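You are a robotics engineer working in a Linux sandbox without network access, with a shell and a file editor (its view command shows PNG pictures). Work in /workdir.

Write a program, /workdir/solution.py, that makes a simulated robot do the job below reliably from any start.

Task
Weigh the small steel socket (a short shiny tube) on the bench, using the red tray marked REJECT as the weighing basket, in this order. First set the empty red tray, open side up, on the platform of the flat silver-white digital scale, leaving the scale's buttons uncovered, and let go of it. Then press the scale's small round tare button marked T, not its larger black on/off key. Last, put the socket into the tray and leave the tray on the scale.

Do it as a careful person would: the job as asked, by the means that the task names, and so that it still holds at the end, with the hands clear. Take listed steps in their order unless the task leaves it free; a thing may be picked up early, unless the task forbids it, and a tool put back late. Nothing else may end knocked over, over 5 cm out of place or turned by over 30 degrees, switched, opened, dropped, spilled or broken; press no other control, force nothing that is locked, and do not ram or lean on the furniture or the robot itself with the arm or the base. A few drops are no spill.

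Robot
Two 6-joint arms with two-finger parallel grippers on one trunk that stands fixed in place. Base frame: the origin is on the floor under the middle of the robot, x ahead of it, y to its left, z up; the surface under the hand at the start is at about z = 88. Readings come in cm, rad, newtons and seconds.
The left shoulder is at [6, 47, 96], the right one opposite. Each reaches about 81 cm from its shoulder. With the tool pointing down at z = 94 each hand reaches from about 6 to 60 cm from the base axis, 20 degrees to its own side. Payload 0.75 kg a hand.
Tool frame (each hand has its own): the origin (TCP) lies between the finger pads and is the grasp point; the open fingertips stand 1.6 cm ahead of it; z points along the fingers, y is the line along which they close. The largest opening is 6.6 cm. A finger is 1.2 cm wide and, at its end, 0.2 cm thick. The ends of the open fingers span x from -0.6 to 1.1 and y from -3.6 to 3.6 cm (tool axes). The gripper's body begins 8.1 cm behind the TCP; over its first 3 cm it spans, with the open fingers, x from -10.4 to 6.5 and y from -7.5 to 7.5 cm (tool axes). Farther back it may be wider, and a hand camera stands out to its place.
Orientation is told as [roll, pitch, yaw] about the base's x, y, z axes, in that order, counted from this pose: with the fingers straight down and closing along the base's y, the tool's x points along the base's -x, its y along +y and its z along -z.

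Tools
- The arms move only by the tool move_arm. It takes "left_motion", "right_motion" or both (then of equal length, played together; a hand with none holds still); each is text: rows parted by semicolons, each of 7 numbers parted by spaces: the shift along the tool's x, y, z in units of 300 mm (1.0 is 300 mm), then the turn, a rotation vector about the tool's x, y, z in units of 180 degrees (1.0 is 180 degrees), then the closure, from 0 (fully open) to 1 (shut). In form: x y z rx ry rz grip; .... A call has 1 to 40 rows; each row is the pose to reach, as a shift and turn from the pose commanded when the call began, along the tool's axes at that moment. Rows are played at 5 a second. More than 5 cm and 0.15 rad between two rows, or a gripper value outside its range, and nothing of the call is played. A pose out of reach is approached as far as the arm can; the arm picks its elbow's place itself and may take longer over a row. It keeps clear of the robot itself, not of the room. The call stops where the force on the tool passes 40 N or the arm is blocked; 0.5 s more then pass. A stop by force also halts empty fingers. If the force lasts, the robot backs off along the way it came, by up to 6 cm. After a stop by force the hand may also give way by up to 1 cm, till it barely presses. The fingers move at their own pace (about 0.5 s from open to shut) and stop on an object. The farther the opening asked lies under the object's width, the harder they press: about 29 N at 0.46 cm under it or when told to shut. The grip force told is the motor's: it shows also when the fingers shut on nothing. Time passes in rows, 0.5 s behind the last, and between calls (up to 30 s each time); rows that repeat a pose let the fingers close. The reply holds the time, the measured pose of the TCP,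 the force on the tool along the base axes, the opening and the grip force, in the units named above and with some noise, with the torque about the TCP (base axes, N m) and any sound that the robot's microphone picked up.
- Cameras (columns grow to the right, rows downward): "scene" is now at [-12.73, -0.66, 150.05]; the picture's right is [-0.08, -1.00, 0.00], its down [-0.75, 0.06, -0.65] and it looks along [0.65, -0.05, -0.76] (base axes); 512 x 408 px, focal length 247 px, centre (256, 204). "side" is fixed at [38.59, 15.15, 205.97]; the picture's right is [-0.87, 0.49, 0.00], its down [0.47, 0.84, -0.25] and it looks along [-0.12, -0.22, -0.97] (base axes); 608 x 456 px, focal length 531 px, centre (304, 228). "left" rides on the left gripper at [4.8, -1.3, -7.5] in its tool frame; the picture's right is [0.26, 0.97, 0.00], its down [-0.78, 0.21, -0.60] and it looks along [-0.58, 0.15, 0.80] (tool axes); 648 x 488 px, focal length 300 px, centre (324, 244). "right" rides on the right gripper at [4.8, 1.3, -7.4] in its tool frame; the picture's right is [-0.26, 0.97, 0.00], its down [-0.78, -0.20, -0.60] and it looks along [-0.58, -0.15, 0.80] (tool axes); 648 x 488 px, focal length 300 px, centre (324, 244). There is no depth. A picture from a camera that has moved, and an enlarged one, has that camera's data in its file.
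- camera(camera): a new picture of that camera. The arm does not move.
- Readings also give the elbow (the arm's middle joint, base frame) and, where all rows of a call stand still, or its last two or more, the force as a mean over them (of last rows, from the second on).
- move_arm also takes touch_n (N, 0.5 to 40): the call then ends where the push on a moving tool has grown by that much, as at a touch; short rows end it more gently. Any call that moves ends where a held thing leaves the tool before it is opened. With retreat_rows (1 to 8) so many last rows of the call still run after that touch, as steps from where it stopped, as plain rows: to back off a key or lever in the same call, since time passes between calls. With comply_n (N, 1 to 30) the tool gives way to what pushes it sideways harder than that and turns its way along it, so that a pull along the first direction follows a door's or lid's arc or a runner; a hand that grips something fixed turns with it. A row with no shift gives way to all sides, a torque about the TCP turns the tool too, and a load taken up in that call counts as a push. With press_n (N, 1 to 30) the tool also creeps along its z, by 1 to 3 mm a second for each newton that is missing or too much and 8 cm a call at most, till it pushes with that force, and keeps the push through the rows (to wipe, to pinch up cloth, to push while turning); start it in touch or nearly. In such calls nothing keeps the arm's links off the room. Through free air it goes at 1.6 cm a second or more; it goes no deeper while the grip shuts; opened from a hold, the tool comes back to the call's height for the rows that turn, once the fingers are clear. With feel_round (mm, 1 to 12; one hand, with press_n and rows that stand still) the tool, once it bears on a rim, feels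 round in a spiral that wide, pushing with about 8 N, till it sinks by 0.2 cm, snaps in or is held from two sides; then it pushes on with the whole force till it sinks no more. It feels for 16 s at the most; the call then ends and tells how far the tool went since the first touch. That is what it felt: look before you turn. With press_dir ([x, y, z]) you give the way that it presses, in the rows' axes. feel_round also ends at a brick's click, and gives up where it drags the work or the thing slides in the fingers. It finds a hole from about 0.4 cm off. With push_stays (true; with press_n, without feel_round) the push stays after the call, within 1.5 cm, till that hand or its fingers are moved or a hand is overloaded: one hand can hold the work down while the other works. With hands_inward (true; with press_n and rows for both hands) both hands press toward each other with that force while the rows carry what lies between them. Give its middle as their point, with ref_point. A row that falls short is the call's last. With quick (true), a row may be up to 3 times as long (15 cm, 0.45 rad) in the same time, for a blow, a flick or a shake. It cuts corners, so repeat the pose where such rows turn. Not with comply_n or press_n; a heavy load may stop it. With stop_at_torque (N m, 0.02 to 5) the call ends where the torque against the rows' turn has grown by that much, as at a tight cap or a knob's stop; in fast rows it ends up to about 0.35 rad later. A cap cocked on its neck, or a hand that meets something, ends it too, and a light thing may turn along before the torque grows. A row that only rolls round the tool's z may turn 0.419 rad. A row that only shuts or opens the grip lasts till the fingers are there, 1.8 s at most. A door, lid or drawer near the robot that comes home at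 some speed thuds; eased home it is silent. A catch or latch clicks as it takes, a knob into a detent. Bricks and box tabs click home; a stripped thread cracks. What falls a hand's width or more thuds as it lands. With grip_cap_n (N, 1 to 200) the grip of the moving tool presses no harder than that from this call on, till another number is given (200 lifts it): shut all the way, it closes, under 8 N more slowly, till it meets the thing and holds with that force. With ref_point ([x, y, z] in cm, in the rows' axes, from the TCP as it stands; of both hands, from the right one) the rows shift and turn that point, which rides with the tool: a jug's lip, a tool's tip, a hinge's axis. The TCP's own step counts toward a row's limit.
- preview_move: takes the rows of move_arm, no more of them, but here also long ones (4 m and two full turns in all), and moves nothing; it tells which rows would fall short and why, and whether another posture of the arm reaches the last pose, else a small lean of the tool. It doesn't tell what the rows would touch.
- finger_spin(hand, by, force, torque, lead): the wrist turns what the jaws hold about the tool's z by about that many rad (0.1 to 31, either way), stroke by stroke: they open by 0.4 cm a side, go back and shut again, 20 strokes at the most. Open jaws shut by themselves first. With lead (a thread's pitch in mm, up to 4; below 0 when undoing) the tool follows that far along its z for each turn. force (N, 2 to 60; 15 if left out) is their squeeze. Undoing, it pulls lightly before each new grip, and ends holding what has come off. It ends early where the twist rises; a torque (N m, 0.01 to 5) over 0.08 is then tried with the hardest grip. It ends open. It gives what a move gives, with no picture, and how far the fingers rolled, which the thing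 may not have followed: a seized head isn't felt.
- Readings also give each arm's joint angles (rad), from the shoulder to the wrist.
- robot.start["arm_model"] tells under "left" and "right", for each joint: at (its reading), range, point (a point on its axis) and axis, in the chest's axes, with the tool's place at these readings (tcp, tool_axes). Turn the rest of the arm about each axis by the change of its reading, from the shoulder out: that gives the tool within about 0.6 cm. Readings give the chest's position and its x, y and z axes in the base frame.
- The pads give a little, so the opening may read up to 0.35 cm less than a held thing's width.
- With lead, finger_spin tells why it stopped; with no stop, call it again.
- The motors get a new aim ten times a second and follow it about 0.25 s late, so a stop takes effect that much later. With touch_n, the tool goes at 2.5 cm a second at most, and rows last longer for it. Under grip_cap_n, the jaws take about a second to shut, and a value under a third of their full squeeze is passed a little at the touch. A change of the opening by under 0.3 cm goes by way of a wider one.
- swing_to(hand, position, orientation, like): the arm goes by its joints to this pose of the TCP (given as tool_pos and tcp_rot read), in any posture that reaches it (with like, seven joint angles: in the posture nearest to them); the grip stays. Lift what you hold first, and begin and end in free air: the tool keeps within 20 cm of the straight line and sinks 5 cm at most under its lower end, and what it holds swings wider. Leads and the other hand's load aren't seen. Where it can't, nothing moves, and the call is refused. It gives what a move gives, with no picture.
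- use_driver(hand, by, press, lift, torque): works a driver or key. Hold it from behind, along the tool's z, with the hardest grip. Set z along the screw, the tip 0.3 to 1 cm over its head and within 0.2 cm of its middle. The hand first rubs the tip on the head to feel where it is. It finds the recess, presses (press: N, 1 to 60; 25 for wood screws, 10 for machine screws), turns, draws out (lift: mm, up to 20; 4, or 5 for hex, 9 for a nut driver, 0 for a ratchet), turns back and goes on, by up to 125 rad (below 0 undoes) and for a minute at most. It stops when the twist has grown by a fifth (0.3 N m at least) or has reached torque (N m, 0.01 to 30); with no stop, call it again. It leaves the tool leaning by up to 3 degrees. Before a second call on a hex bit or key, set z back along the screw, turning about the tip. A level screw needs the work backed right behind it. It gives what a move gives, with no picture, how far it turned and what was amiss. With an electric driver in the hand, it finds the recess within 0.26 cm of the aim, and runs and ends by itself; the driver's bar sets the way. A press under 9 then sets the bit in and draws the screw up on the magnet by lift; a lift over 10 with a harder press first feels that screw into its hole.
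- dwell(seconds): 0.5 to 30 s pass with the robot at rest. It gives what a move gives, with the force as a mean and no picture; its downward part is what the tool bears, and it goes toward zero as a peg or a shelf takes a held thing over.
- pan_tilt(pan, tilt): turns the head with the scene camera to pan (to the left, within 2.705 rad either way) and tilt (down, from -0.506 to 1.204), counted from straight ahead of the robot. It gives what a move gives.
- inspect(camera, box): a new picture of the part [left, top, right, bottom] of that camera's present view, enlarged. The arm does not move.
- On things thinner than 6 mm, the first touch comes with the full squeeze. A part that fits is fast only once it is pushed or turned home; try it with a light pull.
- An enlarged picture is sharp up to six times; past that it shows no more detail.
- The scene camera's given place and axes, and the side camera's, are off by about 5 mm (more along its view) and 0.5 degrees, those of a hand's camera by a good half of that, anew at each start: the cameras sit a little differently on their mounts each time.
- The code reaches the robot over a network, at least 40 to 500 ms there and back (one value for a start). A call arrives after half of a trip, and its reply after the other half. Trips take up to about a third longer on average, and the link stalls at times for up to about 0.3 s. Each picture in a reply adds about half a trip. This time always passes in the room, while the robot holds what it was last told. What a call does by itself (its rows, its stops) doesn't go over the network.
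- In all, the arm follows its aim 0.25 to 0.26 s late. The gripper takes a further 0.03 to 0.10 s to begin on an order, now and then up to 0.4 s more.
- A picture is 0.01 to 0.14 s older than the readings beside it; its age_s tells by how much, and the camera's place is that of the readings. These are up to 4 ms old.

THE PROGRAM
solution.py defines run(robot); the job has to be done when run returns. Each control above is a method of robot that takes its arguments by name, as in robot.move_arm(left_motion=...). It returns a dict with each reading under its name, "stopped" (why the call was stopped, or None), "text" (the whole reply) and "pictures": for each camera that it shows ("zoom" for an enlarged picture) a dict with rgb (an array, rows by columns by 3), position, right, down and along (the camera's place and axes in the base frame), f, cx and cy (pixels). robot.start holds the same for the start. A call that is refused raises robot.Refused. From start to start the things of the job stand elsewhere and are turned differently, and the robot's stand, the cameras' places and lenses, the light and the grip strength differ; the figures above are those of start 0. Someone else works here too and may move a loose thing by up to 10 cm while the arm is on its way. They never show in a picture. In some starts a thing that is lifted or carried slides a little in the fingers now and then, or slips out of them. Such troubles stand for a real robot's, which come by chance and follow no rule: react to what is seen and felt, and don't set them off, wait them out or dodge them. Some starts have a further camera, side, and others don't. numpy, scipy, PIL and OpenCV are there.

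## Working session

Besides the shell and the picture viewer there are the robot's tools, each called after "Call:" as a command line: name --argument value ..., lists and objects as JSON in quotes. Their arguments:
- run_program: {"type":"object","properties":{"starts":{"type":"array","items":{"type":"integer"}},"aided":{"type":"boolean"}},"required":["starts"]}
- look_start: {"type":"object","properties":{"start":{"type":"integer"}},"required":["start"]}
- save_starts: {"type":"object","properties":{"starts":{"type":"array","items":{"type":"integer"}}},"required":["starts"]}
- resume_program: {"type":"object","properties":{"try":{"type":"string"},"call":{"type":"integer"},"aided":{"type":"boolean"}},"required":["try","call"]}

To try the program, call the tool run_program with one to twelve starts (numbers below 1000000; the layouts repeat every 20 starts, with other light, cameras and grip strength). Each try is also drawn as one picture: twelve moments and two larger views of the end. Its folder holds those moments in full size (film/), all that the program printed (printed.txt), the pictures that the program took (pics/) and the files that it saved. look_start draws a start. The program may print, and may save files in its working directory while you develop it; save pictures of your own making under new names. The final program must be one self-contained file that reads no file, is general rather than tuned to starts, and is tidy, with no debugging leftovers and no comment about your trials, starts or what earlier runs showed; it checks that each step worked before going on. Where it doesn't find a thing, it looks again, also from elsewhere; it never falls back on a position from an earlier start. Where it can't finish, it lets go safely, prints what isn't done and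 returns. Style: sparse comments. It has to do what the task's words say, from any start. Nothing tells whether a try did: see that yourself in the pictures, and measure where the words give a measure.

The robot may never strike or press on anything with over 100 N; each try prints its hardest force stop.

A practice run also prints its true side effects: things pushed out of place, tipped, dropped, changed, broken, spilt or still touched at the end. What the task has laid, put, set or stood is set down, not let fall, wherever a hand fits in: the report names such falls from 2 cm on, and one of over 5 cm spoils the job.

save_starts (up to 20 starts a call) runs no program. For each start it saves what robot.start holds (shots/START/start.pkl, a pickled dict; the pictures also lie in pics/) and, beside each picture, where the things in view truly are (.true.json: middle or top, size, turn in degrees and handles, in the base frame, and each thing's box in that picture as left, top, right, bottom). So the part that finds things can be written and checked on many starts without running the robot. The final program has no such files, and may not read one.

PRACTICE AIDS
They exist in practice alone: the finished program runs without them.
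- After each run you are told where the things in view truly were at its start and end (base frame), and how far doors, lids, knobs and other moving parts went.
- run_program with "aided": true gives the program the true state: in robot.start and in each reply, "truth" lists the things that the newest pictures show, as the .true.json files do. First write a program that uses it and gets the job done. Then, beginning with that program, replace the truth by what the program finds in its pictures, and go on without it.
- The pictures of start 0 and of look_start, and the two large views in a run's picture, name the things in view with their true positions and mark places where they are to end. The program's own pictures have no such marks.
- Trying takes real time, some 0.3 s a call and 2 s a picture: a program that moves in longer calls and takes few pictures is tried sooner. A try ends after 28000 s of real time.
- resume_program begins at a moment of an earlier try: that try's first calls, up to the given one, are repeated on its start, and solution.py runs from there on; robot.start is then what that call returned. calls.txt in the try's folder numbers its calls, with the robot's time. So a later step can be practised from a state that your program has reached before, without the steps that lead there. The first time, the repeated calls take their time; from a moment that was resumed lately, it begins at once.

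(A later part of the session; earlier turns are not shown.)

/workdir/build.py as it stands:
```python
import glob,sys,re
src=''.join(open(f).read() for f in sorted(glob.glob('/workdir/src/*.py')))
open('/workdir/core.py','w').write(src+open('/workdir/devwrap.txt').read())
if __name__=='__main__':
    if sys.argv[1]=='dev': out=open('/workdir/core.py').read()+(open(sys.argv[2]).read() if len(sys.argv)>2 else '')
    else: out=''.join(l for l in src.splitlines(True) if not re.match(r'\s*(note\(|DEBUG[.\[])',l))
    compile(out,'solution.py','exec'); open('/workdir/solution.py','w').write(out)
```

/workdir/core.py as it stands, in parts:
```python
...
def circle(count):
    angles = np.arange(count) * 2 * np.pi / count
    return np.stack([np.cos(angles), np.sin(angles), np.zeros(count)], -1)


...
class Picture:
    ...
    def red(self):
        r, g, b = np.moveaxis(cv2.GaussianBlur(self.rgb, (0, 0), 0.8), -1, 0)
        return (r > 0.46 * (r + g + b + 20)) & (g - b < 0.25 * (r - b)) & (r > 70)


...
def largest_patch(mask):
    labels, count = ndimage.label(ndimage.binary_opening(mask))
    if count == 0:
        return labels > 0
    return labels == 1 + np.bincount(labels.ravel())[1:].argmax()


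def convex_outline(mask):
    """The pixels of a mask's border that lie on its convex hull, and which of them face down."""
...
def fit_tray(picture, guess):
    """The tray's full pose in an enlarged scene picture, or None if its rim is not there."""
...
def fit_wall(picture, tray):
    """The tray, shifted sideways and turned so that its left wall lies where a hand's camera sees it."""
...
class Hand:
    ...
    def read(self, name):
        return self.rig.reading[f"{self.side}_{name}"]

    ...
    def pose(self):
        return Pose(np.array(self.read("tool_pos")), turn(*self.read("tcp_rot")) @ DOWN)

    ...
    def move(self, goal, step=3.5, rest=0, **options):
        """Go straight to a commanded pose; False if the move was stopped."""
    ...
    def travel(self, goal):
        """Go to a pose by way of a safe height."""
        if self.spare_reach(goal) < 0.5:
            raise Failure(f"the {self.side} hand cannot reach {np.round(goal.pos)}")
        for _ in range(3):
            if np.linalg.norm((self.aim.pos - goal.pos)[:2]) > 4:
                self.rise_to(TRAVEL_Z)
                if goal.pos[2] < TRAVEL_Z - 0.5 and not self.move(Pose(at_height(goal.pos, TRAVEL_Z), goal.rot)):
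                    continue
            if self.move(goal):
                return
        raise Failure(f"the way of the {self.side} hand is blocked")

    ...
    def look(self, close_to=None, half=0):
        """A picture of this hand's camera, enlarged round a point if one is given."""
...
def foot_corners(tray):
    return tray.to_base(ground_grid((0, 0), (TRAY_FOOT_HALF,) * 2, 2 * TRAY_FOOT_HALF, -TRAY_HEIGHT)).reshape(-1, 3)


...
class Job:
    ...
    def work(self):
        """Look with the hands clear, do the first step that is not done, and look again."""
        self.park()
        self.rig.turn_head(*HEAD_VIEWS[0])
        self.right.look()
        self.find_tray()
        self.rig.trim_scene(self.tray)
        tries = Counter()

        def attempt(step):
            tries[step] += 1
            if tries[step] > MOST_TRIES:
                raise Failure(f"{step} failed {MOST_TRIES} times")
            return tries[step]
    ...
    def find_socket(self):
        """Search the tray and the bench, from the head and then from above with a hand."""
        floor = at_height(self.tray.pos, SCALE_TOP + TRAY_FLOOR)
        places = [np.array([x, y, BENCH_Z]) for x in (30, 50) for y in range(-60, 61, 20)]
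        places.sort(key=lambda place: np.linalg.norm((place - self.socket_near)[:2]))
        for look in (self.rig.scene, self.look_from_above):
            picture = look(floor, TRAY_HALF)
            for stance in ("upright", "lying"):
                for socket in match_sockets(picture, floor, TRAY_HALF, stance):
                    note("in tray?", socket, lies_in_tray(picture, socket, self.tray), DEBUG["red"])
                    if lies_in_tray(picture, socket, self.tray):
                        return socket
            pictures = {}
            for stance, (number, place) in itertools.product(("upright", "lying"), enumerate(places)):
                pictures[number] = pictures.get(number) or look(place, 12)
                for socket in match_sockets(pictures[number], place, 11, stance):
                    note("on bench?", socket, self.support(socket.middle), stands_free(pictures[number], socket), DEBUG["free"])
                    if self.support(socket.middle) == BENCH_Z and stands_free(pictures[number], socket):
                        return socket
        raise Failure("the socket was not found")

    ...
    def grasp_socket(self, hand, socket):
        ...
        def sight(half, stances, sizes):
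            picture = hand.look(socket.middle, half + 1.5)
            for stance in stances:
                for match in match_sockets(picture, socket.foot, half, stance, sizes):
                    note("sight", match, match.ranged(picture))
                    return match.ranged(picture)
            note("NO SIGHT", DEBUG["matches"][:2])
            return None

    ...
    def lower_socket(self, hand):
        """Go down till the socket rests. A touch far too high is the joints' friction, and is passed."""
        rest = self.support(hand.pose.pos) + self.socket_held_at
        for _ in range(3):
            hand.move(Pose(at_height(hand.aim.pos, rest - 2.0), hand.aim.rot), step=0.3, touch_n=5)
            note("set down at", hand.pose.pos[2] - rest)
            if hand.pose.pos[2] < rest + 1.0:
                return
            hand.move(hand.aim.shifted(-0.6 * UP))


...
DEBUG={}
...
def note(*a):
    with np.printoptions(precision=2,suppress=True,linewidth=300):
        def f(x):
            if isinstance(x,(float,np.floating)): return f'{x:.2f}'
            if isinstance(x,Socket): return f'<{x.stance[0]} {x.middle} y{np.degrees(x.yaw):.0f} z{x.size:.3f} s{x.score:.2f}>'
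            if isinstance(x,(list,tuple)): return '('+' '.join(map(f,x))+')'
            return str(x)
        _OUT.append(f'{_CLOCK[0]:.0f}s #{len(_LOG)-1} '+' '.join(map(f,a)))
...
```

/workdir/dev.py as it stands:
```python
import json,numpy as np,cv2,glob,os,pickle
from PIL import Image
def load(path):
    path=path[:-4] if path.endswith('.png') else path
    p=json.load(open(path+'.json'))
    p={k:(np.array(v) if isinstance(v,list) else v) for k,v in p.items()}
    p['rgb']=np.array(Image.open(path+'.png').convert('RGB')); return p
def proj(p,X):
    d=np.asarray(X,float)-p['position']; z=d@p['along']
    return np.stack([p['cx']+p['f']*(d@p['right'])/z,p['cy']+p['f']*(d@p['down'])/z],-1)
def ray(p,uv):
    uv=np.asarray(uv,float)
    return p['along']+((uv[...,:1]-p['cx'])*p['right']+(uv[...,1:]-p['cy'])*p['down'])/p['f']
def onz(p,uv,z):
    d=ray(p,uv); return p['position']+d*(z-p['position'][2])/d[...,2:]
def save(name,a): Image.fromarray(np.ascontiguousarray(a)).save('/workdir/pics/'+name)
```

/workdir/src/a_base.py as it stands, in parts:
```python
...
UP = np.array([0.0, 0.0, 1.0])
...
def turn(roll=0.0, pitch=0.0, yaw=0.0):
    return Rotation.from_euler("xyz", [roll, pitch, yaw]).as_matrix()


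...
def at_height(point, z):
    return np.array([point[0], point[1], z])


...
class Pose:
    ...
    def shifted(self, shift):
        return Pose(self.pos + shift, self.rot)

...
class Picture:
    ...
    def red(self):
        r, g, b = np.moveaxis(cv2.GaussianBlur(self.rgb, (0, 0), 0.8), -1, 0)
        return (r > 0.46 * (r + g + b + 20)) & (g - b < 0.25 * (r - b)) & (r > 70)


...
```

Call:
run_program --starts '[3,9,11,16]'

```text
start 3: the program ran to its end; ended at 114 s after 96 calls; force stops 0; side effects: none; picture: runs/008_start3/film.png
truly, at the start (base frame, cm): parts tray middle [39.2, 15.1, 90.5], turned 174.0 degrees; parts scale pan top [39.5, -12.5, 89.8], turned -90.0 degrees; parts scale tare button middle [26.6, -20.3, 89.9], slid to -0.0 (shut 0.0, open 0.2); socket middle [41.8, -39.8, 89.4], turned 131.0 degrees; scale power key middle [26.6, -4.7, 90.1], slid to -0.0 (shut 0.0, open 0.3); parts scale middle [37.7, -12.5, 88.9], turned -90.0 degrees; tester reset button middle [57.2, 23.0, 94.4], slid to -0.0 (shut 0.0, open 0.3); lid latch middle [65.0, 18.8, 101.2], turned to 0.0 degrees (shut 0.0, open 95.0); leak test button middle [57.2, 28.0, 94.4], slid to -0.0 (shut 0.0, open 0.3); calibration pallet middle [67.8, -27.5, 95.3], turned -90.0 degrees
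truly, at the end (base frame, cm): parts tray middle [41.3, -9.2, 92.3], turned -180.0 degrees; parts scale pan top [39.5, -12.5, 89.8], turned -90.0 degrees; parts scale tare button middle [26.6, -20.3, 89.9], slid to -0.0 (shut 0.0, open 0.2); socket middle [39.4, -11.5, 91.6], turned 177.0 degrees; tester power switch middle [52.4, 44.2, 90.8], turned to 40.0 degrees (shut -40.0, open 40.0); leak test button middle [57.2, 28.0, 94.4], slid to -0.0 (shut 0.0, open 0.3)
truly, parts that move: parts scale tare button slides from 0 (shut) to 2 (open) mm: -0 at the start, -0 to 2 on the way, -0 at the end; scale power key slides from 0 (shut) to 3 (open) mm: -0 at the start, -0 to -0 on the way, -0 at the end; tester reset button slides from 0 (shut) to 3 (open) mm: -0 at the start, -0 to -0 on the way, -0 at the end; lid latch turns from 0 (shut) to 95 (open) degrees: 0 at the start, 0 to 0 on the way, 0 at the end; leak test button slides from 0 (shut) to 3 (open) mm: -0 at the start, -0 to -0 on the way, -0 at the end; tester power switch turns from -40 (shut) to 40 (open) degrees: 40 at the start, 40 to 40 on the way, 40 at the end; leak tester lid turns from 0 (shut) to 100 (open) degrees: -0 at the start, -0 to -0 on the way, -0 at the end; probe plunger slides from 0 (shut) to 60 (open) mm: -0 at the start, -0 to -0 on the way, -0 at the end
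Done: the tray is on the scale, the scale was tared and the socket is in the tray.

start 9: the program ran to its end; ended at 127 s after 106 calls; force stops 0; side effects: none; picture: runs/008_start9/film.png
truly, at the start (base frame, cm): parts tray middle [36.9, 14.3, 90.5], turned -1.0 degrees; parts scale pan top [39.5, -17.5, 89.8], turned -90.0 degrees; parts scale tare button middle [26.6, -25.3, 89.9], slid to -0.0 (shut 0.0, open 0.2); socket middle [45.9, -35.9, 89.4], turned -102.0 degrees; parts scale middle [37.7, -17.5, 88.9], turned -90.0 degrees; scale power key middle [26.6, -9.7, 90.1], slid to -0.0 (shut 0.0, open 0.3); tester reset button middle [57.2, 18.0, 94.4], slid to -0.0 (shut 0.0, open 0.3); leak test button middle [57.2, 23.0, 94.4], slid to -0.0 (shut 0.0, open 0.3); lid latch middle [65.0, 13.8, 101.2], turned to 0.0 degrees (shut 0.0, open 95.0); calibration pallet middle [67.8, -32.5, 95.3], turned -90.0 degrees
truly, at the end (base frame, cm): parts tray middle [41.6, -14.8, 92.3], turned 0.0 degrees; parts scale pan top [39.5, -17.5, 89.8], turned -90.0 degrees; parts scale tare button middle [26.6, -25.3, 89.9], slid to -0.0 (shut 0.0, open 0.2); socket middle [38.7, -18.2, 91.6], turned -129.0 degrees; tester power switch middle [52.4, 39.2, 90.8], turned to 40.0 degrees (shut -40.0, open 40.0); parts scale middle [37.7, -17.5, 88.9], turned -90.0 degrees
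truly, parts that move: parts scale tare button slides from 0 (shut) to 2 (open) mm: -0 at the start, -0 to 2 on the way, -0 at the end; scale power key slides from 0 (shut) to 3 (open) mm: -0 at the start, -0 to -0 on the way, -0 at the end; tester reset button slides from 0 (shut) to 3 (open) mm: -0 at the start, -0 to -0 on the way, -0 at the end; leak test button slides from 0 (shut) to 3 (open) mm: -0 at the start, -0 to -0 on the way, -0 at the end; lid latch turns from 0 (shut) to 95 (open) degrees: 0 at the start, 0 to 0 on the way, 0 at the end; tester power switch turns from -40 (shut) to 40 (open) degrees: 40 at the start, 40 to 40 on the way, 40 at the end; leak tester lid turns from 0 (shut) to 100 (open) degrees: -0 at the start, -0 to -0 on the way, -0 at the end; probe plunger slides from 0 (shut) to 60 (open) mm: -0 at the start, -0 to -0 on the way, -0 at the end
Done: the tray is on the scale, the scale was tared and the socket is in the tray.

start 11: the program ran to its end; ended at 134 s after 125 calls; force stops 0; side effects: none; picture: runs/008_start11/film.png
truly, at the start (base frame, cm): parts tray middle [36.7, 13.2, 90.5], turned -93.0 degrees; parts scale pan top [39.5, -17.5, 89.8], turned -90.0 degrees; parts scale tare button middle [26.6, -25.3, 89.9], slid to -0.0 (shut 0.0, open 0.2); socket middle [38.3, -32.5, 89.4], turned -149.0 degrees; scale power key middle [26.6, -9.7, 90.1], slid to -0.0 (shut 0.0, open 0.3); parts scale middle [37.7, -17.5, 88.9], turned -90.0 degrees; tester reset button middle [57.2, 18.0, 94.4], slid to -0.0 (shut 0.0, open 0.3); leak test button middle [57.2, 23.0, 94.4], slid to -0.0 (shut 0.0, open 0.3); lid latch middle [65.0, 13.8, 101.2], turned to 0.0 degrees (shut 0.0, open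 95.0); calibration pallet middle [67.8, -32.5, 95.3], turned -90.0 degrees
truly, at the end (base frame, cm): parts tray middle [41.6, -14.6, 92.3], turned -90.0 degrees; parts scale pan top [39.5, -17.5, 89.8], turned -90.0 degrees; parts scale tare button middle [26.6, -25.3, 89.9], slid to -0.0 (shut 0.0, open 0.2); socket middle [38.7, -16.1, 91.6], turned 167.0 degrees; tester power switch middle [52.4, 39.2, 90.8], turned to 40.0 degrees (shut -40.0, open 40.0)
truly, parts that move: parts scale tare button slides from 0 (shut) to 2 (open) mm: -0 at the start, -0 to 2 on the way, -0 at the end; scale power key slides from 0 (shut) to 3 (open) mm: -0 at the start, -0 to -0 on the way, -0 at the end; tester reset button slides from 0 (shut) to 3 (open) mm: -0 at the start, -0 to -0 on the way, -0 at the end; leak test button slides from 0 (shut) to 3 (open) mm: -0 at the start, -0 to -0 on the way, -0 at the end; lid latch turns from 0 (shut) to 95 (open) degrees: 0 at the start, 0 to 0 on the way, 0 at the end; tester power switch turns from -40 (shut) to 40 (open) degrees: 40 at the start, 40 to 40 on the way, 40 at the end; leak tester lid turns from 0 (shut) to 100 (open) degrees: -0 at the start, -0 to -0 on the way, -0 at the end
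Done: the tray is on the scale, the scale was tared and the socket is in the tray.

start 16: the program ran to its end; ended at 130 s after 121 calls; force stops 0; side effects: none; picture: runs/008_start16/film.png
truly, at the start (base frame, cm): parts tray middle [33.6, 19.0, 90.5], turned -82.0 degrees; parts scale pan top [34.5, -12.5, 89.8], turned -90.0 degrees; parts scale tare button middle [21.6, -20.3, 89.9], slid to -0.0 (shut 0.0, open 0.2); socket middle [24.2, -43.5, 89.4], turned -55.0 degrees; parts scale middle [32.7, -12.5, 88.9], turned -90.0 degrees; tester power switch middle [47.4, 44.2, 90.8], turned to 40.0 degrees (shut -40.0, open 40.0); scale power key middle [21.6, -4.7, 90.1], slid to -0.0 (shut 0.0, open 0.3); leak test button middle [52.2, 28.0, 94.4], slid to -0.0 (shut 0.0, open 0.3); tester reset button middle [52.2, 23.0, 94.4], slid to -0.0 (shut 0.0, open 0.3); lid latch middle [60.0, 18.8, 101.2], turned to 0.0 degrees (shut 0.0, open 95.0); calibration pallet middle [62.8, -27.5, 95.3], turned -90.0 degrees
truly, at the end (base frame, cm): parts tray middle [36.4, -9.7, 92.3], turned -90.0 degrees; parts scale pan top [34.5, -12.5, 89.8], turned -90.0 degrees; parts scale tare button middle [21.6, -20.3, 89.9], slid to -0.0 (shut 0.0, open 0.2); socket middle [33.9, -13.0, 91.6], turned -1.0 degrees; tester power switch middle [47.4, 44.2, 90.8], turned to 40.0 degrees (shut -40.0, open 40.0); leak test button middle [52.2, 28.0, 94.4], slid to -0.0 (shut 0.0, open 0.3); cast housing middle [62.8, -60.0, 94.7], turned -90.0 degrees; setting block middle [53.0, -78.5, 89.0], turned -94.0 degrees; tester reset button middle [52.2, 23.0, 94.4], slid to -0.0 (shut 0.0, open 0.3)
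truly, parts that move: parts scale tare button slides from 0 (shut) to 2 (open) mm: -0 at the start, -0 to 1.7 on the way, -0 at the end; tester power switch turns from -40 (shut) to 40 (open) degrees: 40 at the start, 40 to 40 on the way, 40 at the end; scale power key slides from 0 (shut) to 3 (open) mm: -0 at the start, -0 to -0 on the way, -0 at the end; leak test button slides from 0 (shut) to 3 (open) mm: -0 at the start, -0 to -0 on the way, -0 at the end; tester reset button slides from 0 (shut) to 3 (open) mm: -0 at the start, -0 to -0 on the way, -0 at the end; lid latch turns from 0 (shut) to 95 (open) degrees: 0 at the start, 0 to 0 on the way, 0 at the end; leak tester lid turns from 0 (shut) to 100 (open) degrees: -0 at the start, -0 to -0 on the way, -0 at the end
Done: the tray is on the scale, the scale was tared and the socket is in the tray.
```

```bash
cd /workdir && cat > brief.py <<'EOF'
import sys,re,glob
# brief.py run-prefix : the lines that tell of trouble or margins
for d in sorted(glob.glob(f'runs/{sys.argv[1]}*'),key=lambda d:int(d.split('start')[1])):
    L=open(d+'/out.txt').read().splitlines(); o=[]
    F=max(sum(float(x)**2 for x in m.group(1).split())**.5 for l in L if (m:=re.search(r' F \((.*?)\)',l)))
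    for l in L:
        t=l.split(' ',2); b=t[2]
        if b.startswith('placed?'): 
            x=re.sub(r'\s+',' ',b[8:]); 
            if not o or not o[-1].startswith('P') and not o[-1].startswith('T'): o.append('P'+x)
        elif b.startswith(('NO SIGHT','OUT OF','tray None','wall False','tare None','mount None')): o.append(f'!{t[1]} '+b[:60].split('<')[0].strip())
        elif b.startswith('sight'): o.append(re.search(r'<(\w).* s([\d.]+)>',b).expand(r'\1\2'))
        elif b.startswith(('on bench?','in tray?')): o.append(b[:2]+re.search(r'<(\w).* s([\d.]+)>(.*)',b).expand(r':\1\2\3'))
        elif b.startswith('heading'): o.append('h'+b[8:-3])
        elif b.startswith('set down'): o.append('down'+b[11:])
        elif b.startswith('gaps'): o.append(re.sub(r'\s+',' ',b))
        elif 'stopped in' in b and 'as much as was asked' not in b: o.append(f'!{t[1]} STOP '+b.split('stopped in')[1][:80])
        elif b.endswith('click'): o.append('T')
        elif not b.endswith('None') and ' to [' in b: o.append(f'!{t[1]} heard '+b[-30:])
    print(d[5:],f'Fmax {F:.0f}|',' | '.join(o))
EOF
python3 brief.py 008
```

```text
008_start3 Fmax 27| Poff [-2.25 25.05 -1.8 ] free 8.42 yaw -6.54 tilt 0.03 | !#9 mount None ([ 0.55 -0.04 -0.6 ] 0.01) | gaps [ 0.08 -0.25 0.01 -0.32] | Poff [0.15 0.29 0.15] free 2.13 yaw 0.65 tilt 0.27 | T | on:u0.56 88.00 True 0.04 | u0.74 | h20 | u0.77 | u0.75 | u0.65 | down -0.08 | Poff [-0.22 0.53 0.15] free 1.79 yaw 0.27 tilt 0.31 | in:u0.73 True 0.00
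008_start9 Fmax 37| Poff [-4.58 29.23 -1.78] free 11.47 yaw -1.10 tilt 0.05 | !#10 wall False [ 0.77 -0.08] 1.00 | Poff [-3.73 36.95 -1.75] free 19.26 yaw -1.38 tilt 0.08 | gaps [0.27 0.1 0.19 0.02] | Poff [ 0.02 -0.03 0.13] free 2.03 yaw 0.29 tilt 0.36 | T | in:l0.49 False 1.00 | in:l0.45 False 1.00 | on:u0.57 88.00 True 0.05 | u0.73 | h70 | u0.68 | u0.63 | u0.68 | down 0.12 | Poff [ 0.02 -0.03 0.13] free 2.03 yaw 0.30 tilt 0.35 | in:u0.81 True 0.00
008_start11 Fmax 33| Poff [-4.81 28.1 -1.78] free 10.72 yaw -3.47 tilt 0.04 | !#9 mount None ([ 0.68  0.43 -1.81] 0.05) | gaps [ 2.4 -0.3 2.44 -0.26] | gaps [ 0.13 -0.05 0.14 -0.04] | Poff [-0.49 0.57 0.13] free 1.27 yaw -1.52 tilt 0.40 | gaps [0.85 0.55 0.97 0.68] | gaps [0.91 0.45 1.16 0.7 ] | gaps [0.3 0.16 0.37 0.23] | Poff [0.03 0.2 0.15] free 2.05 yaw 0.34 tilt 0.41 | T | in:l0.56 False 0.00 | in:l0.56 False 0.00 | in:l0.45 False 0.00 | on:u0.56 88.00 True 0.30 | u0.60 | h90 | u0.65 | u0.76 | u0.84 | down -0.12 | Poff [0.04 0.2 0.15] free 2.05 yaw 0.33 tilt 0.41 | in:u0.80 True 0.00
008_start16 Fmax 20| Poff [-2.83 28.98 -1.83] free 9.87 yaw 8.35 tilt 0.06 | !#11 wall False [-1.24 -0.01] 1.00 | Poff [-2.89 28.99 -1.8 ] free 9.85 yaw 8.45 tilt 0.01 | gaps [ 0.56 -0.43 0.4 -0.59] | Poff [-0.1 0.04 0.12] free 1.93 yaw 0.34 tilt 0.20 | T | in:l0.46 False 1.00 | on:u0.76 88.00 True 0.22 | u0.71 | h0 | !#50 NO SIGHT ( | Poff [-0.09 0.03 0.12] free 1.94 yaw 0.28 tilt 0.20 | in:l0.43 False 1.00 | on:u0.77 88.00 True 0.02 | u0.80 | h0 | u0.59 | u0.67 | u0.57 | down -0.10 | Poff [-0.09 0.03 0.12] free 1.94 yaw 0.31 tilt 0.20 | in:u0.81 True 0.00
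```

View /workdir/runs/008_start11/film.png

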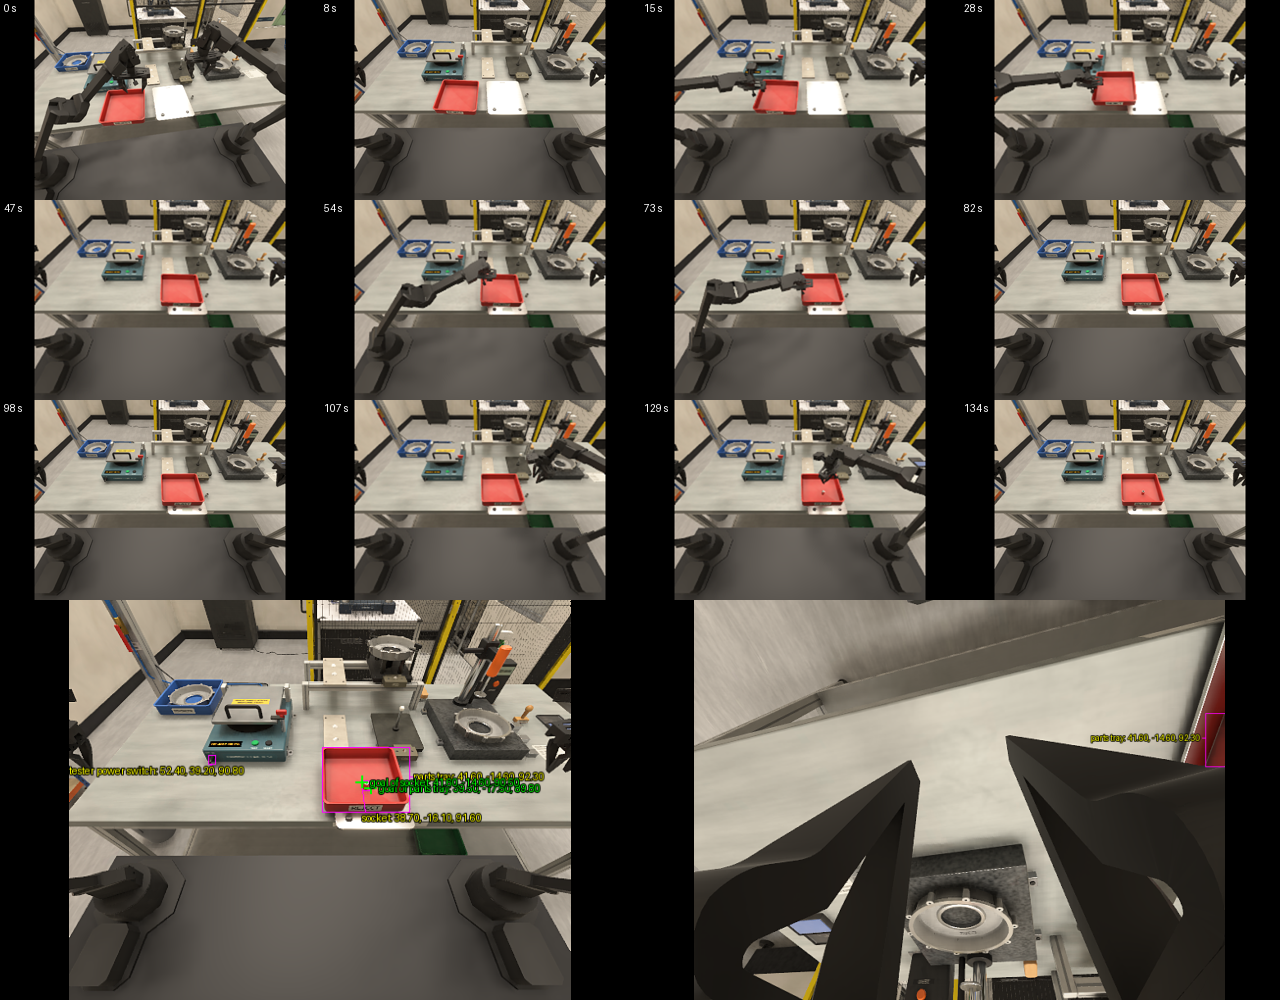

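```bash
cd /workdir && f(){ sed 's/  */ /g' | cut -c1-150; }; echo 3; grep -n -A40 "placed? off \[0.15" runs/008_start3/out.txt | grep "placed\|tare\|click\|miss\|down\|tray (" | f;  grep -B3 -A5 "set down" runs/008_start3/out.txt | f; echo 11; sed -n '12,40p' runs/008_start11/out.txt | f; echo 16; sed -n '8,18p' runs/008_start16/out.txt | f
```

```text
3
42:52s #25 placed? off [0.15 0.29 0.15] free 2.13 yaw 0.65 tilt 0.27
45-58s #27 tare [ 26.13 -20.03 89.64] ([ 25.77 -19.98 90.1 ] 0.87 0.56)
47-60s #29 tare [ 26.16 -20.21 89.93] ([ 25.89 -20.17 90.1 ] 0.87 0.83)
49-61s #31 tare [ 26.23 -20.22 89.98] ([ 25.98 -20.17 90.1 ] 0.87 0.95)
51-65s #31 right to [ 26.21 -20.46 89.82] lag [0.22 0.24 1.78] F (-0.80 -2.90 -0.10) open 0.00 stopped in row 6 (right hand): the force on the tool ch
55-71s #33 tray ([42.33 -9.13 94.95] [-0.2 0.2 0.8]) [30 30 30 30]
57:71s #35 placed? off [0.15 0.3 0.15] free 2.13 yaw 0.65 tilt 0.29
69-90s #49 miss [-0.07 -0.07 -0.27]
73-99s #50 tray ([42.23 -9.15 94.87] [-0.3 1. 0.8]) [13 30 30 30]
76-104s #50 set down at -0.08
80-112s #52 tray ([41.94 -8.89 94.95] [-0.2 0.2 0.4]) [30 30 30 30]
82-112s #54 placed? off [-0.22 0.53 0.15] free 1.79 yaw 0.27 tilt 0.31
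99s #50 tray ([42.23 -9.15 94.87] [-0.3 1. 0.8]) [13 30 30 30]
101s #50 right to [ 39.81 -11.68 94.12] lag [0.08 0.06 0.57] F (4.00 3.70 6.50) open 1.66 None None
104s #50 right to [ 39.81 -11.68 90.12] lag [0.12 0.18 1.92] F (-3.00 -4.80 -5.10) open 1.48 stopped in row 12 (right hand): the force on the tool cha
104s #50 set down at -0.08
106s #50 right to [ 39.93 -11.5 92.04] lag [-0.1 -0.23 0.05] F (-5.30 -6.40 -3.90) open 3.47 None None
108s #50 right to [ 39.93 -11.5 104. ] lag [ 0.04 -0.06 -1.46] F (-1.10 -2.30 -9.70) open 3.47 None None
112s #50 right to [ 26. -54. 113.] lag [ 0.01 0.03 -0.07] F (-1.80 1.90 -9.20) open 3.47 None None
112s #52 tray ([41.94 -8.89 94.95] [-0.2 0.2 0.4]) [30 30 30 30]
112s #54 scale [ 38.27 -12.24 89.8 ] 0.18 15.74 [1.77 2.34]
11
13s #9 mount None ([ 0.68 0.43 -1.81] 0.05)
13s #9 wall True [-0.84 0.01] 1.00
15s #9 left to [37.03 24.95 95.91] lag [0.03 0.15 0.72] F (1.00 -0.60 6.30) open 6.59 None None
15s #10 tray ([36.28 13.72 93.03] [-0. 0. -3.4]) [30 19 30 30]
15s #11 mount [-0.14 -0. -0.1 ] ([-0.14 -0. -0.1 ] 0.03)
15s #11 wall True [0.26 0. ] 1.00
18s #11 left to [36.95 25.27 91. ] lag [ 0.04 -0.12 0.67] F (0.60 -0.80 6.10) open 6.59 None None
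18s #12 tray ([36.27 13.73 93.04] [-0.1 0. -3.4]) [30 16 30 30]
20s #12 left to [36.95 25.27 91. ] lag [-0.01 -0.05 0.55] F (-1.50 2.70 2.40) open 0.36 None None
20s #13 tray ([36.26 13.21 93.01] [-0. 0. -3.4]) [30 14 30 30]
23s #13 left to [35.94 25.07 95.33] lag [-0.29 0.22 -1.2 ] F (1.20 -1.30 -12.70) open 0.47 None None
23s #14 tray ([35.22 13.18 94.37] [ 5.2 0.2 -2.1]) [30 11 30 30]
24s #14 left to [35.93 25.11 97.19] lag [-0.27 0.15 -0.94] F (5.20 -5.60 -8.00) open 0.47 None None
24s #15 tray ([35.36 13.25 97.49] [ 0.2 -0. -1.4]) [30 11 30 30]
28s #15 left to [39.78 14.7 96.46] lag [-0.24 0.27 -0.11] F (-8.00 12.00 -5.10) open 0.47 None None
28s #16 tray ([39.43 2.83 97.98] [-1.2 -1.1 -0.4]) [30 6 30 30]
33s #16 left to [41.37 -2.46 95.53] lag [-0.06 0.34 -0.15] F (-12.10 23.00 -7.60) open 0.47 None None
33s #17 tray ([ 41.61 -14.41 96.85] [-0.4 -0.6 1.4]) [27 3 30 30]
35s #18 left to [41.17 -2.39 94.45] lag [0.03 0. 0.49] F (0.90 -2.40 3.30) open 0.47 None None
35s #19 tray ([ 41.25 -14.74 96.29] [-0.3 -0.4 0.1]) [27 3 30 30]
37s #19 left to [41.06 -2.01 92.77] lag [ 0.04 -0.09 0.32] F (7.40 -15.40 8.80) open 0.36 None None
37s #20 tray ([ 40.83 -14.09 95.84] [-6.3 -0. -1.1]) [30 3 30 30]
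37s #20 gaps [ 2.4 -0.3 2.44 -0.26]
39s #20 left to [41.06 -1.74 92.82] lag [-0.05 0.07 0.54] F (-11.00 21.20 -1.80) open 0.36 None None
39s #21 tray ([ 40.76 -13.84 94.84] [-0.4 -0. -1.5]) [26 4 30 30]
39s #21 gaps [ 0.13 -0.05 0.14 -0.04]
41s #21 left to [41.06 -1.74 92.82] lag [-0.05 0.1 0.38] F (-0.40 0.70 2.30) open 6.59 None None
43s #21 left to [ 41.06 -1.74 104. ] lag [-0.04 0.12 0.28] F (-7.40 16.60 -5.10) open 6.59 None None
47s #21 left to [ 26. 54. 113.] lag [-0.22 0.09 -0.43] F (-6.60 -3.90 -9.80) open 6.59 None None
16
6s #7 placed? off [-2.83 28.98 -1.83] free 9.87 yaw 8.35 tilt 0.06
11s #7 left to [ 31.91 31.43 105. ] lag [-0.01 0.09 0.33] F (-0.70 0.20 5.00) open 6.60 None None
12s #7 left to [ 31.91 31.43 100.18] lag [ 0.07 -0. 0.44] F (1.30 0.70 6.00) open 6.60 None None
12s #8 tray ([33.58 19.24 92.88] [0.3 1. 8.4]) [24 22 26 28]
12s #9 mount [-0.09 -0.26 0.12] ([-0.09 -0.26 0.12] 0.01)
12s #9 wall True [-1.24 -0.01] 1.00
14s #9 left to [32. 30.21 96.25] lag [0.19 0.09 0.35] F (1.10 0.40 6.00) open 6.60 None None
14s #10 tray ([33.55 19.24 92.91] [0.2 1. 8.4]) [22 20 25 28]
14s #11 wall False [-1.24 -0.01] 1.00
16s #11 left to [ 32. 30.21 104. ] lag [ 0.04 0.07 -0.8 ] F (1.50 -0.90 -7.40) open 6.60 None None
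19s #11 left to [ 26. 54. 113.] lag [-0.18 -0.12 -0.04] F (-6.80 -3.00 -9.30) open 6.60 None None
```

```bash
cd /workdir && cat > t9.py <<'EOF'
import build,pickle,numpy as np
from core import *
from dev import save
ims=[]
for r,i in (('008_start16',9),('008_start16',11),('008_start11',11),('008_start3',11)):
    L=pickle.load(open(f'runs/{r}/log.pkl','rb')); p=Picture(L[i][1]); print(L[i][0])
    m=largest_patch(p.red()); px,_=convex_outline(m)
    im=np.uint8(p.rgb).copy(); im[p.red()&~m]=(0,0,255)
    for u in px: cv2.circle(im,(int(u[0]),int(u[1])),2,(0,255,0),-1)
    ims.append(im)
save('m.png',np.vstack([np.hstack(ims[:2]),np.hstack(ims[2:])]))
EOF
python3 t9.py
```

```text
left:work>place_tray>grasp_tray>look>picture
left:work>place_tray>grasp_tray>look>picture
left:work>place_tray>grasp_tray>look>picture
left:work>place_tray>grasp_tray>look>picture
```

View /workdir/pics/m.png

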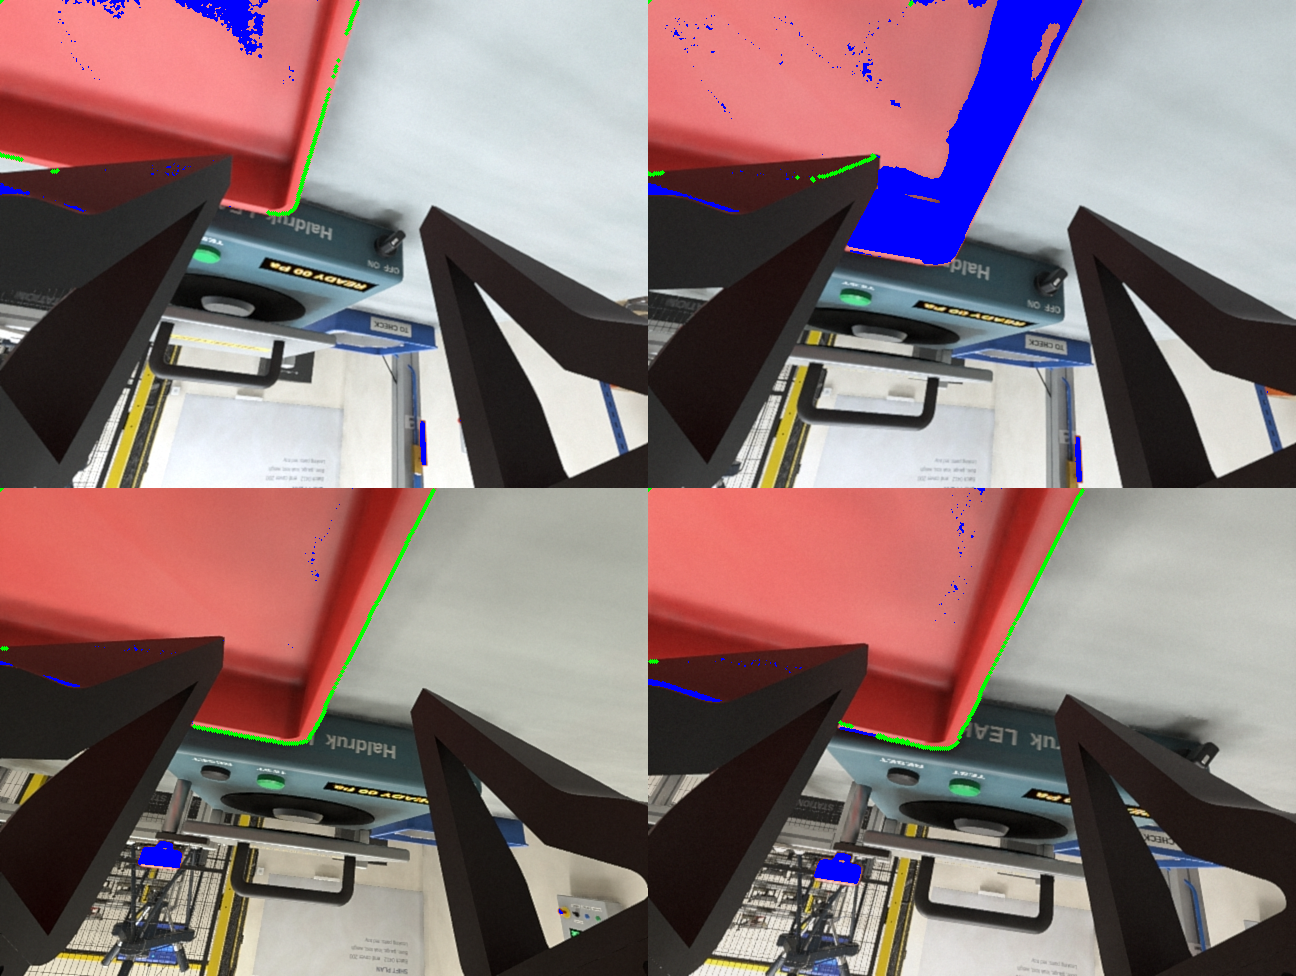

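```bash
cd /workdir && cat > t10.py <<'EOF'
import build,pickle,numpy as np,glob
from core import *
def redness(p):
    r,g,b=np.moveaxis(cv2.GaussianBlur(p.rgb,(0,0),0.8),-1,0); return r/(r+g+b+20),(g-b<0.25*(r-b))&(r>70)
def st(p):
    q,ok=redness(p); m=largest_patch(ok&(q>0.40)); 
    if m.sum()<300: return 'none'
    ring=ndimage.binary_dilation(m,iterations=12)&~ndimage.binary_dilation(m,iterations=4); m=ndimage.binary_erosion(m,iterations=2)
    return f"{np.percentile(q[m],[3,15,50]).round(2)} bg{np.percentile(q[ring],[50,90]).round(2)}"
for i in range(20):
    s=pickle.load(open(f'shots/{i}/start.pkl','rb'))
    print(i,*(k+st(Picture(s['pictures'][k])) for k in('scene','left')))
for d in sorted(glob.glob('runs/008*')):
    L=pickle.load(open(d+'/log.pkl','rb'))
    z=[e for e in L if 'see_tray' in e[0]]; h=[e for e in L if e[0].startswith('left')]
    print(d,st(Picture(z[0][1])),st(Picture(z[-1][1])),st(Picture(h[1][1])))
EOF
python3 t10.py
```

```text
0 scene[0.47 0.48 0.5 ] bg[0.31 0.31] left[0.47 0.53 0.56] bg[0.32 0.37]
1 scene[0.5  0.51 0.53] bg[0.33 0.34] left[0.48 0.5  0.51] bg[0.33 0.33]
2 scene[0.48 0.49 0.51] bg[0.32 0.33] left[0.48 0.5  0.51] bg[0.32 0.37]
3 scene[0.48 0.49 0.51] bg[0.31 0.32] left[0.49 0.51 0.54] bg[0.32 0.32]
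4 scene[0.49 0.49 0.52] bg[0.32 0.33] left[0.47 0.49 0.51] bg[0.31 0.32]
5 scene[0.48 0.5  0.52] bg[0.32 0.33] left[0.45 0.5  0.54] bg[0.32 0.38]
6 scene[0.51 0.52 0.54] bg[0.34 0.34] left[0.49 0.51 0.53] bg[0.33 0.33]
7 scene[0.49 0.5  0.52] bg[0.32 0.32] left[0.46 0.48 0.5 ] bg[0.31 0.32]
8 scene[0.47 0.48 0.5 ] bg[0.32 0.33] left[0.48 0.49 0.5 ] bg[0.32 0.33]
9 scene[0.48 0.49 0.53] bg[0.33 0.34] left[0.46 0.48 0.5 ] bg[0.31 0.32]
10 scene[0.5  0.51 0.53] bg[0.32 0.33] left[0.48 0.5  0.52] bg[0.32 0.32]
11 scene[0.48 0.5  0.52] bg[0.34 0.34] left[0.47 0.49 0.51] bg[0.33 0.33]
12 scene[0.49 0.51 0.52] bg[0.33 0.33] left[0.5  0.52 0.53] bg[0.35 0.35]
13 scene[0.47 0.49 0.5 ] bg[0.31 0.32] left[0.47 0.49 0.52] bg[0.32 0.32]
14 scene[0.47 0.47 0.49] bg[0.31 0.31] left[0.47 0.48 0.51] bg[0.31 0.31]
15 scene[0.47 0.49 0.5 ] bg[0.3 0.3] left[0.47 0.49 0.51] bg[0.31 0.32]
16 scene[0.46 0.46 0.48] bg[0.31 0.32] left[0.47 0.49 0.5 ] bg[0.33 0.36]
17 scene[0.49 0.5  0.53] bg[0.33 0.33] left[0.48 0.51 0.54] bg[0.32 0.33]
18 scene[0.5  0.52 0.54] bg[0.32 0.32] left[0.48 0.51 0.54] bg[0.31 0.32]
19 scene[0.47 0.48 0.5 ] bg[0.31 0.31] left[0.49 0.51 0.53] bg[0.32 0.33]
runs/008_start11 [0.49 0.5  0.52] bg[0.34 0.35] [0.48 0.49 0.52] bg[0.34 0.42] [0.46 0.47 0.5 ] bg[0.33 0.48]
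runs/008_start16 [0.45 0.46 0.48] bg[0.31 0.32] [0.46 0.46 0.48] bg[0.31 0.39] [0.45 0.45 0.46] bg[0.31 0.48]
runs/008_start3 [0.47 0.49 0.52] bg[0.31 0.32] [0.46 0.48 0.51] bg[0.32 0.45] [0.46 0.47 0.49] bg[0.32 0.49]
runs/008_start9 [0.48 0.49 0.52] bg[0.33 0.34] [0.48 0.5  0.53] bg[0.33 0.35] [0.47 0.48 0.5 ] bg[0.31 0.44]
```

```bash
cd /workdir && python3 - <<'EOF'
s=open('src/a_base.py').read()
s=s.replace('''        r, g, b = np.moveaxis(cv2.GaussianBlur(self.rgb, (0, 0), 0.8), -1, 0)
        return (r > 0.46 * (r + g + b + 20)) & (g - b < 0.25 * (r - b)) & (r > 70)
''','''        """The pixels that are nearly as red as the red things in the picture, whatever its colour cast."""
        r, g, b = np.moveaxis(cv2.GaussianBlur(self.rgb, (0, 0), 0.8), -1, 0)
        redness = r / (r + g + b + 20)
        reddish = (redness > 0.39) & (g - b < 0.25 * (r - b)) & (r > 70)
        return reddish & (redness > np.median(redness[reddish]) - 0.06) if reddish.any() else reddish
''')
open('src/a_base.py','w').write(s)
s=open('src/f_job.py').read()
s=s.replace('''        self.right.look()
''','''        self.left.look()
        self.right.look()
''')
s=s.replace('''        for _ in range(3):
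            hand.move(Pose(at_height(hand.aim.pos, rest - 2.0), hand.aim.rot), step=0.3, touch_n=5)
            note("set down at", hand.pose.pos[2] - rest)
            if hand.pose.pos[2] < rest + 1.0:
                return
            hand.move(hand.aim.shifted(-0.6 * UP))
''','''        for _ in range(3):
            hand.move(Pose(at_height(hand.aim.pos, rest - 0.7), hand.aim.rot), step=0.3, touch_n=5)
            note("set down at", hand.pose.pos[2] - rest)
            if hand.pose.pos[2] < rest + 1.0:
                return
            hand.move(hand.aim.shifted(-0.6 * UP))
''')
open('src/f_job.py','w').write(s)
EOF
cat > t11.py <<'EOF'
import build,pickle,numpy as np,glob,re
from core import *
for d in sorted(glob.glob('runs/008*')+glob.glob('runs/006_start2')):
    L=pickle.load(open(d+'/log.pkl','rb')); T=open(d+'/out.txt').read(); D=[]
    for m in re.finditer(r'#(\d+) tray \(\[(.*?)\] \[(.*?)\]\)',T):
        pos=np.array(m[2].split(),float); rv=np.radians(np.array(m[3].split(),float))
        old=Pose(pos,Rotation.from_rotvec(rv).as_matrix())
        p=Picture(L[int(m[1])][1]); 
        t=fit_tray(p,old.shifted([.5,-.5,0]))
        red=Picture.red
        def r0(self):
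            r,g,b=np.moveaxis(cv2.GaussianBlur(self.rgb,(0,0),0.8),-1,0); return (r>0.46*(r+g+b+20))&(g-b<0.25*(r-b))&(r>70)
        s1=DEBUG['sides'].copy(); Picture.red=r0; t0=fit_tray(p,old.shifted([.5,-.5,0])); Picture.red=red
        D.append((np.abs(foot_corners(t)-foot_corners(t0)).max() if t and t0 else -1,s1.sum()-DEBUG['sides'].sum(),s1.min()))
    D=np.array(D); print(d,D[:,0].round(2),D[:,1].astype(int),D[:,2].astype(int))
L=pickle.load(open('runs/008_start16/log.pkl','rb'))
print(fit_wall(Picture(L[11][1]),Pose(np.array([33.7,18.0,93]),turn(yaw=np.radians(8)))) is not None,DEBUG['change'],DEBUG['fits'])
EOF
python3 t11.py
```

```text
runs/006_start2 [0.05 0.03 0.31 0.45 0.02 0.03 0.47 0.07 0.05 0.01 0.04 0.03 0.03 0.02] [ 0  0  1  1  0  0  7 -1  0  0  0  0  0  0] [30 30 23 15  9 10  9 10  6  6  4 30 30 30]
runs/008_start11 [0.03 0.01 0.04 0.03 0.01 0.03 0.07 0.02 0.02 0.04 0.07 0.06 0.09 0.04
 0.06 0.06 0.04 0.03 0.01 0.02 0.03 0.04 0.04 0.01 0.02 0.03 0.05 0.01] [0 0 0 0 0 0 1 0 0 1 0 0 1 0 0 0 0 0 0 1 0 0 0 0 0 0 0 0] [30 30 30 19 16 14 12 11  6  3  3  3  4 30 17 18 10  3  3  3  3  4  4  3
 30 30 18 30]
runs/008_start16 [0.18 0.21 0.58 0.52 0.18 0.21 0.49 0.18 0.18 0.58 0.58 0.1  0.16 0.66
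 0.67 0.18 0.16 0.17 0.52 0.17] [ 8  7 11 12  8  9  8  8  7 11 10  0 -1  4  5  0  0  0  3  0] [30 30 22 19 30 23 20 16 14 12 12 10  4  4  4 30 30 30 17 30]
runs/008_start3 [0.06 0.06 0.02 0.01 0.02 0.01 0.07 0.02 0.03 0.06 0.42 0.54 0.67 0.07
 0.07 0.29 0.03] [ 0  0  0  0  0  0 -1  0  0  4  1  2  2  0  0  4  0] [30 30 30 20 18 14 12 13 12  5  5  5  7 30 30 17 30]
runs/008_start9 [0.01 0.01 0.01 0.02 0.01 0.05 0.05 0.05 0.09 0.14 0.07 0.06 0.46 0.02
 0.03 0.   0.01 0.29 0.03] [ 0  0  0 -2  0 -1 -2 -1  0  0 -2  0 -5  0  0  0  0 -3  0] [30 30 28 15 30 29 26 19 12 12 12  9  6  5  6 30 30 15 30]
True [ 0.44757791 -0.0031549 ] 1.0
```

```bash
cd /workdir && python3 build.py dev
```

```text
(no output)
```

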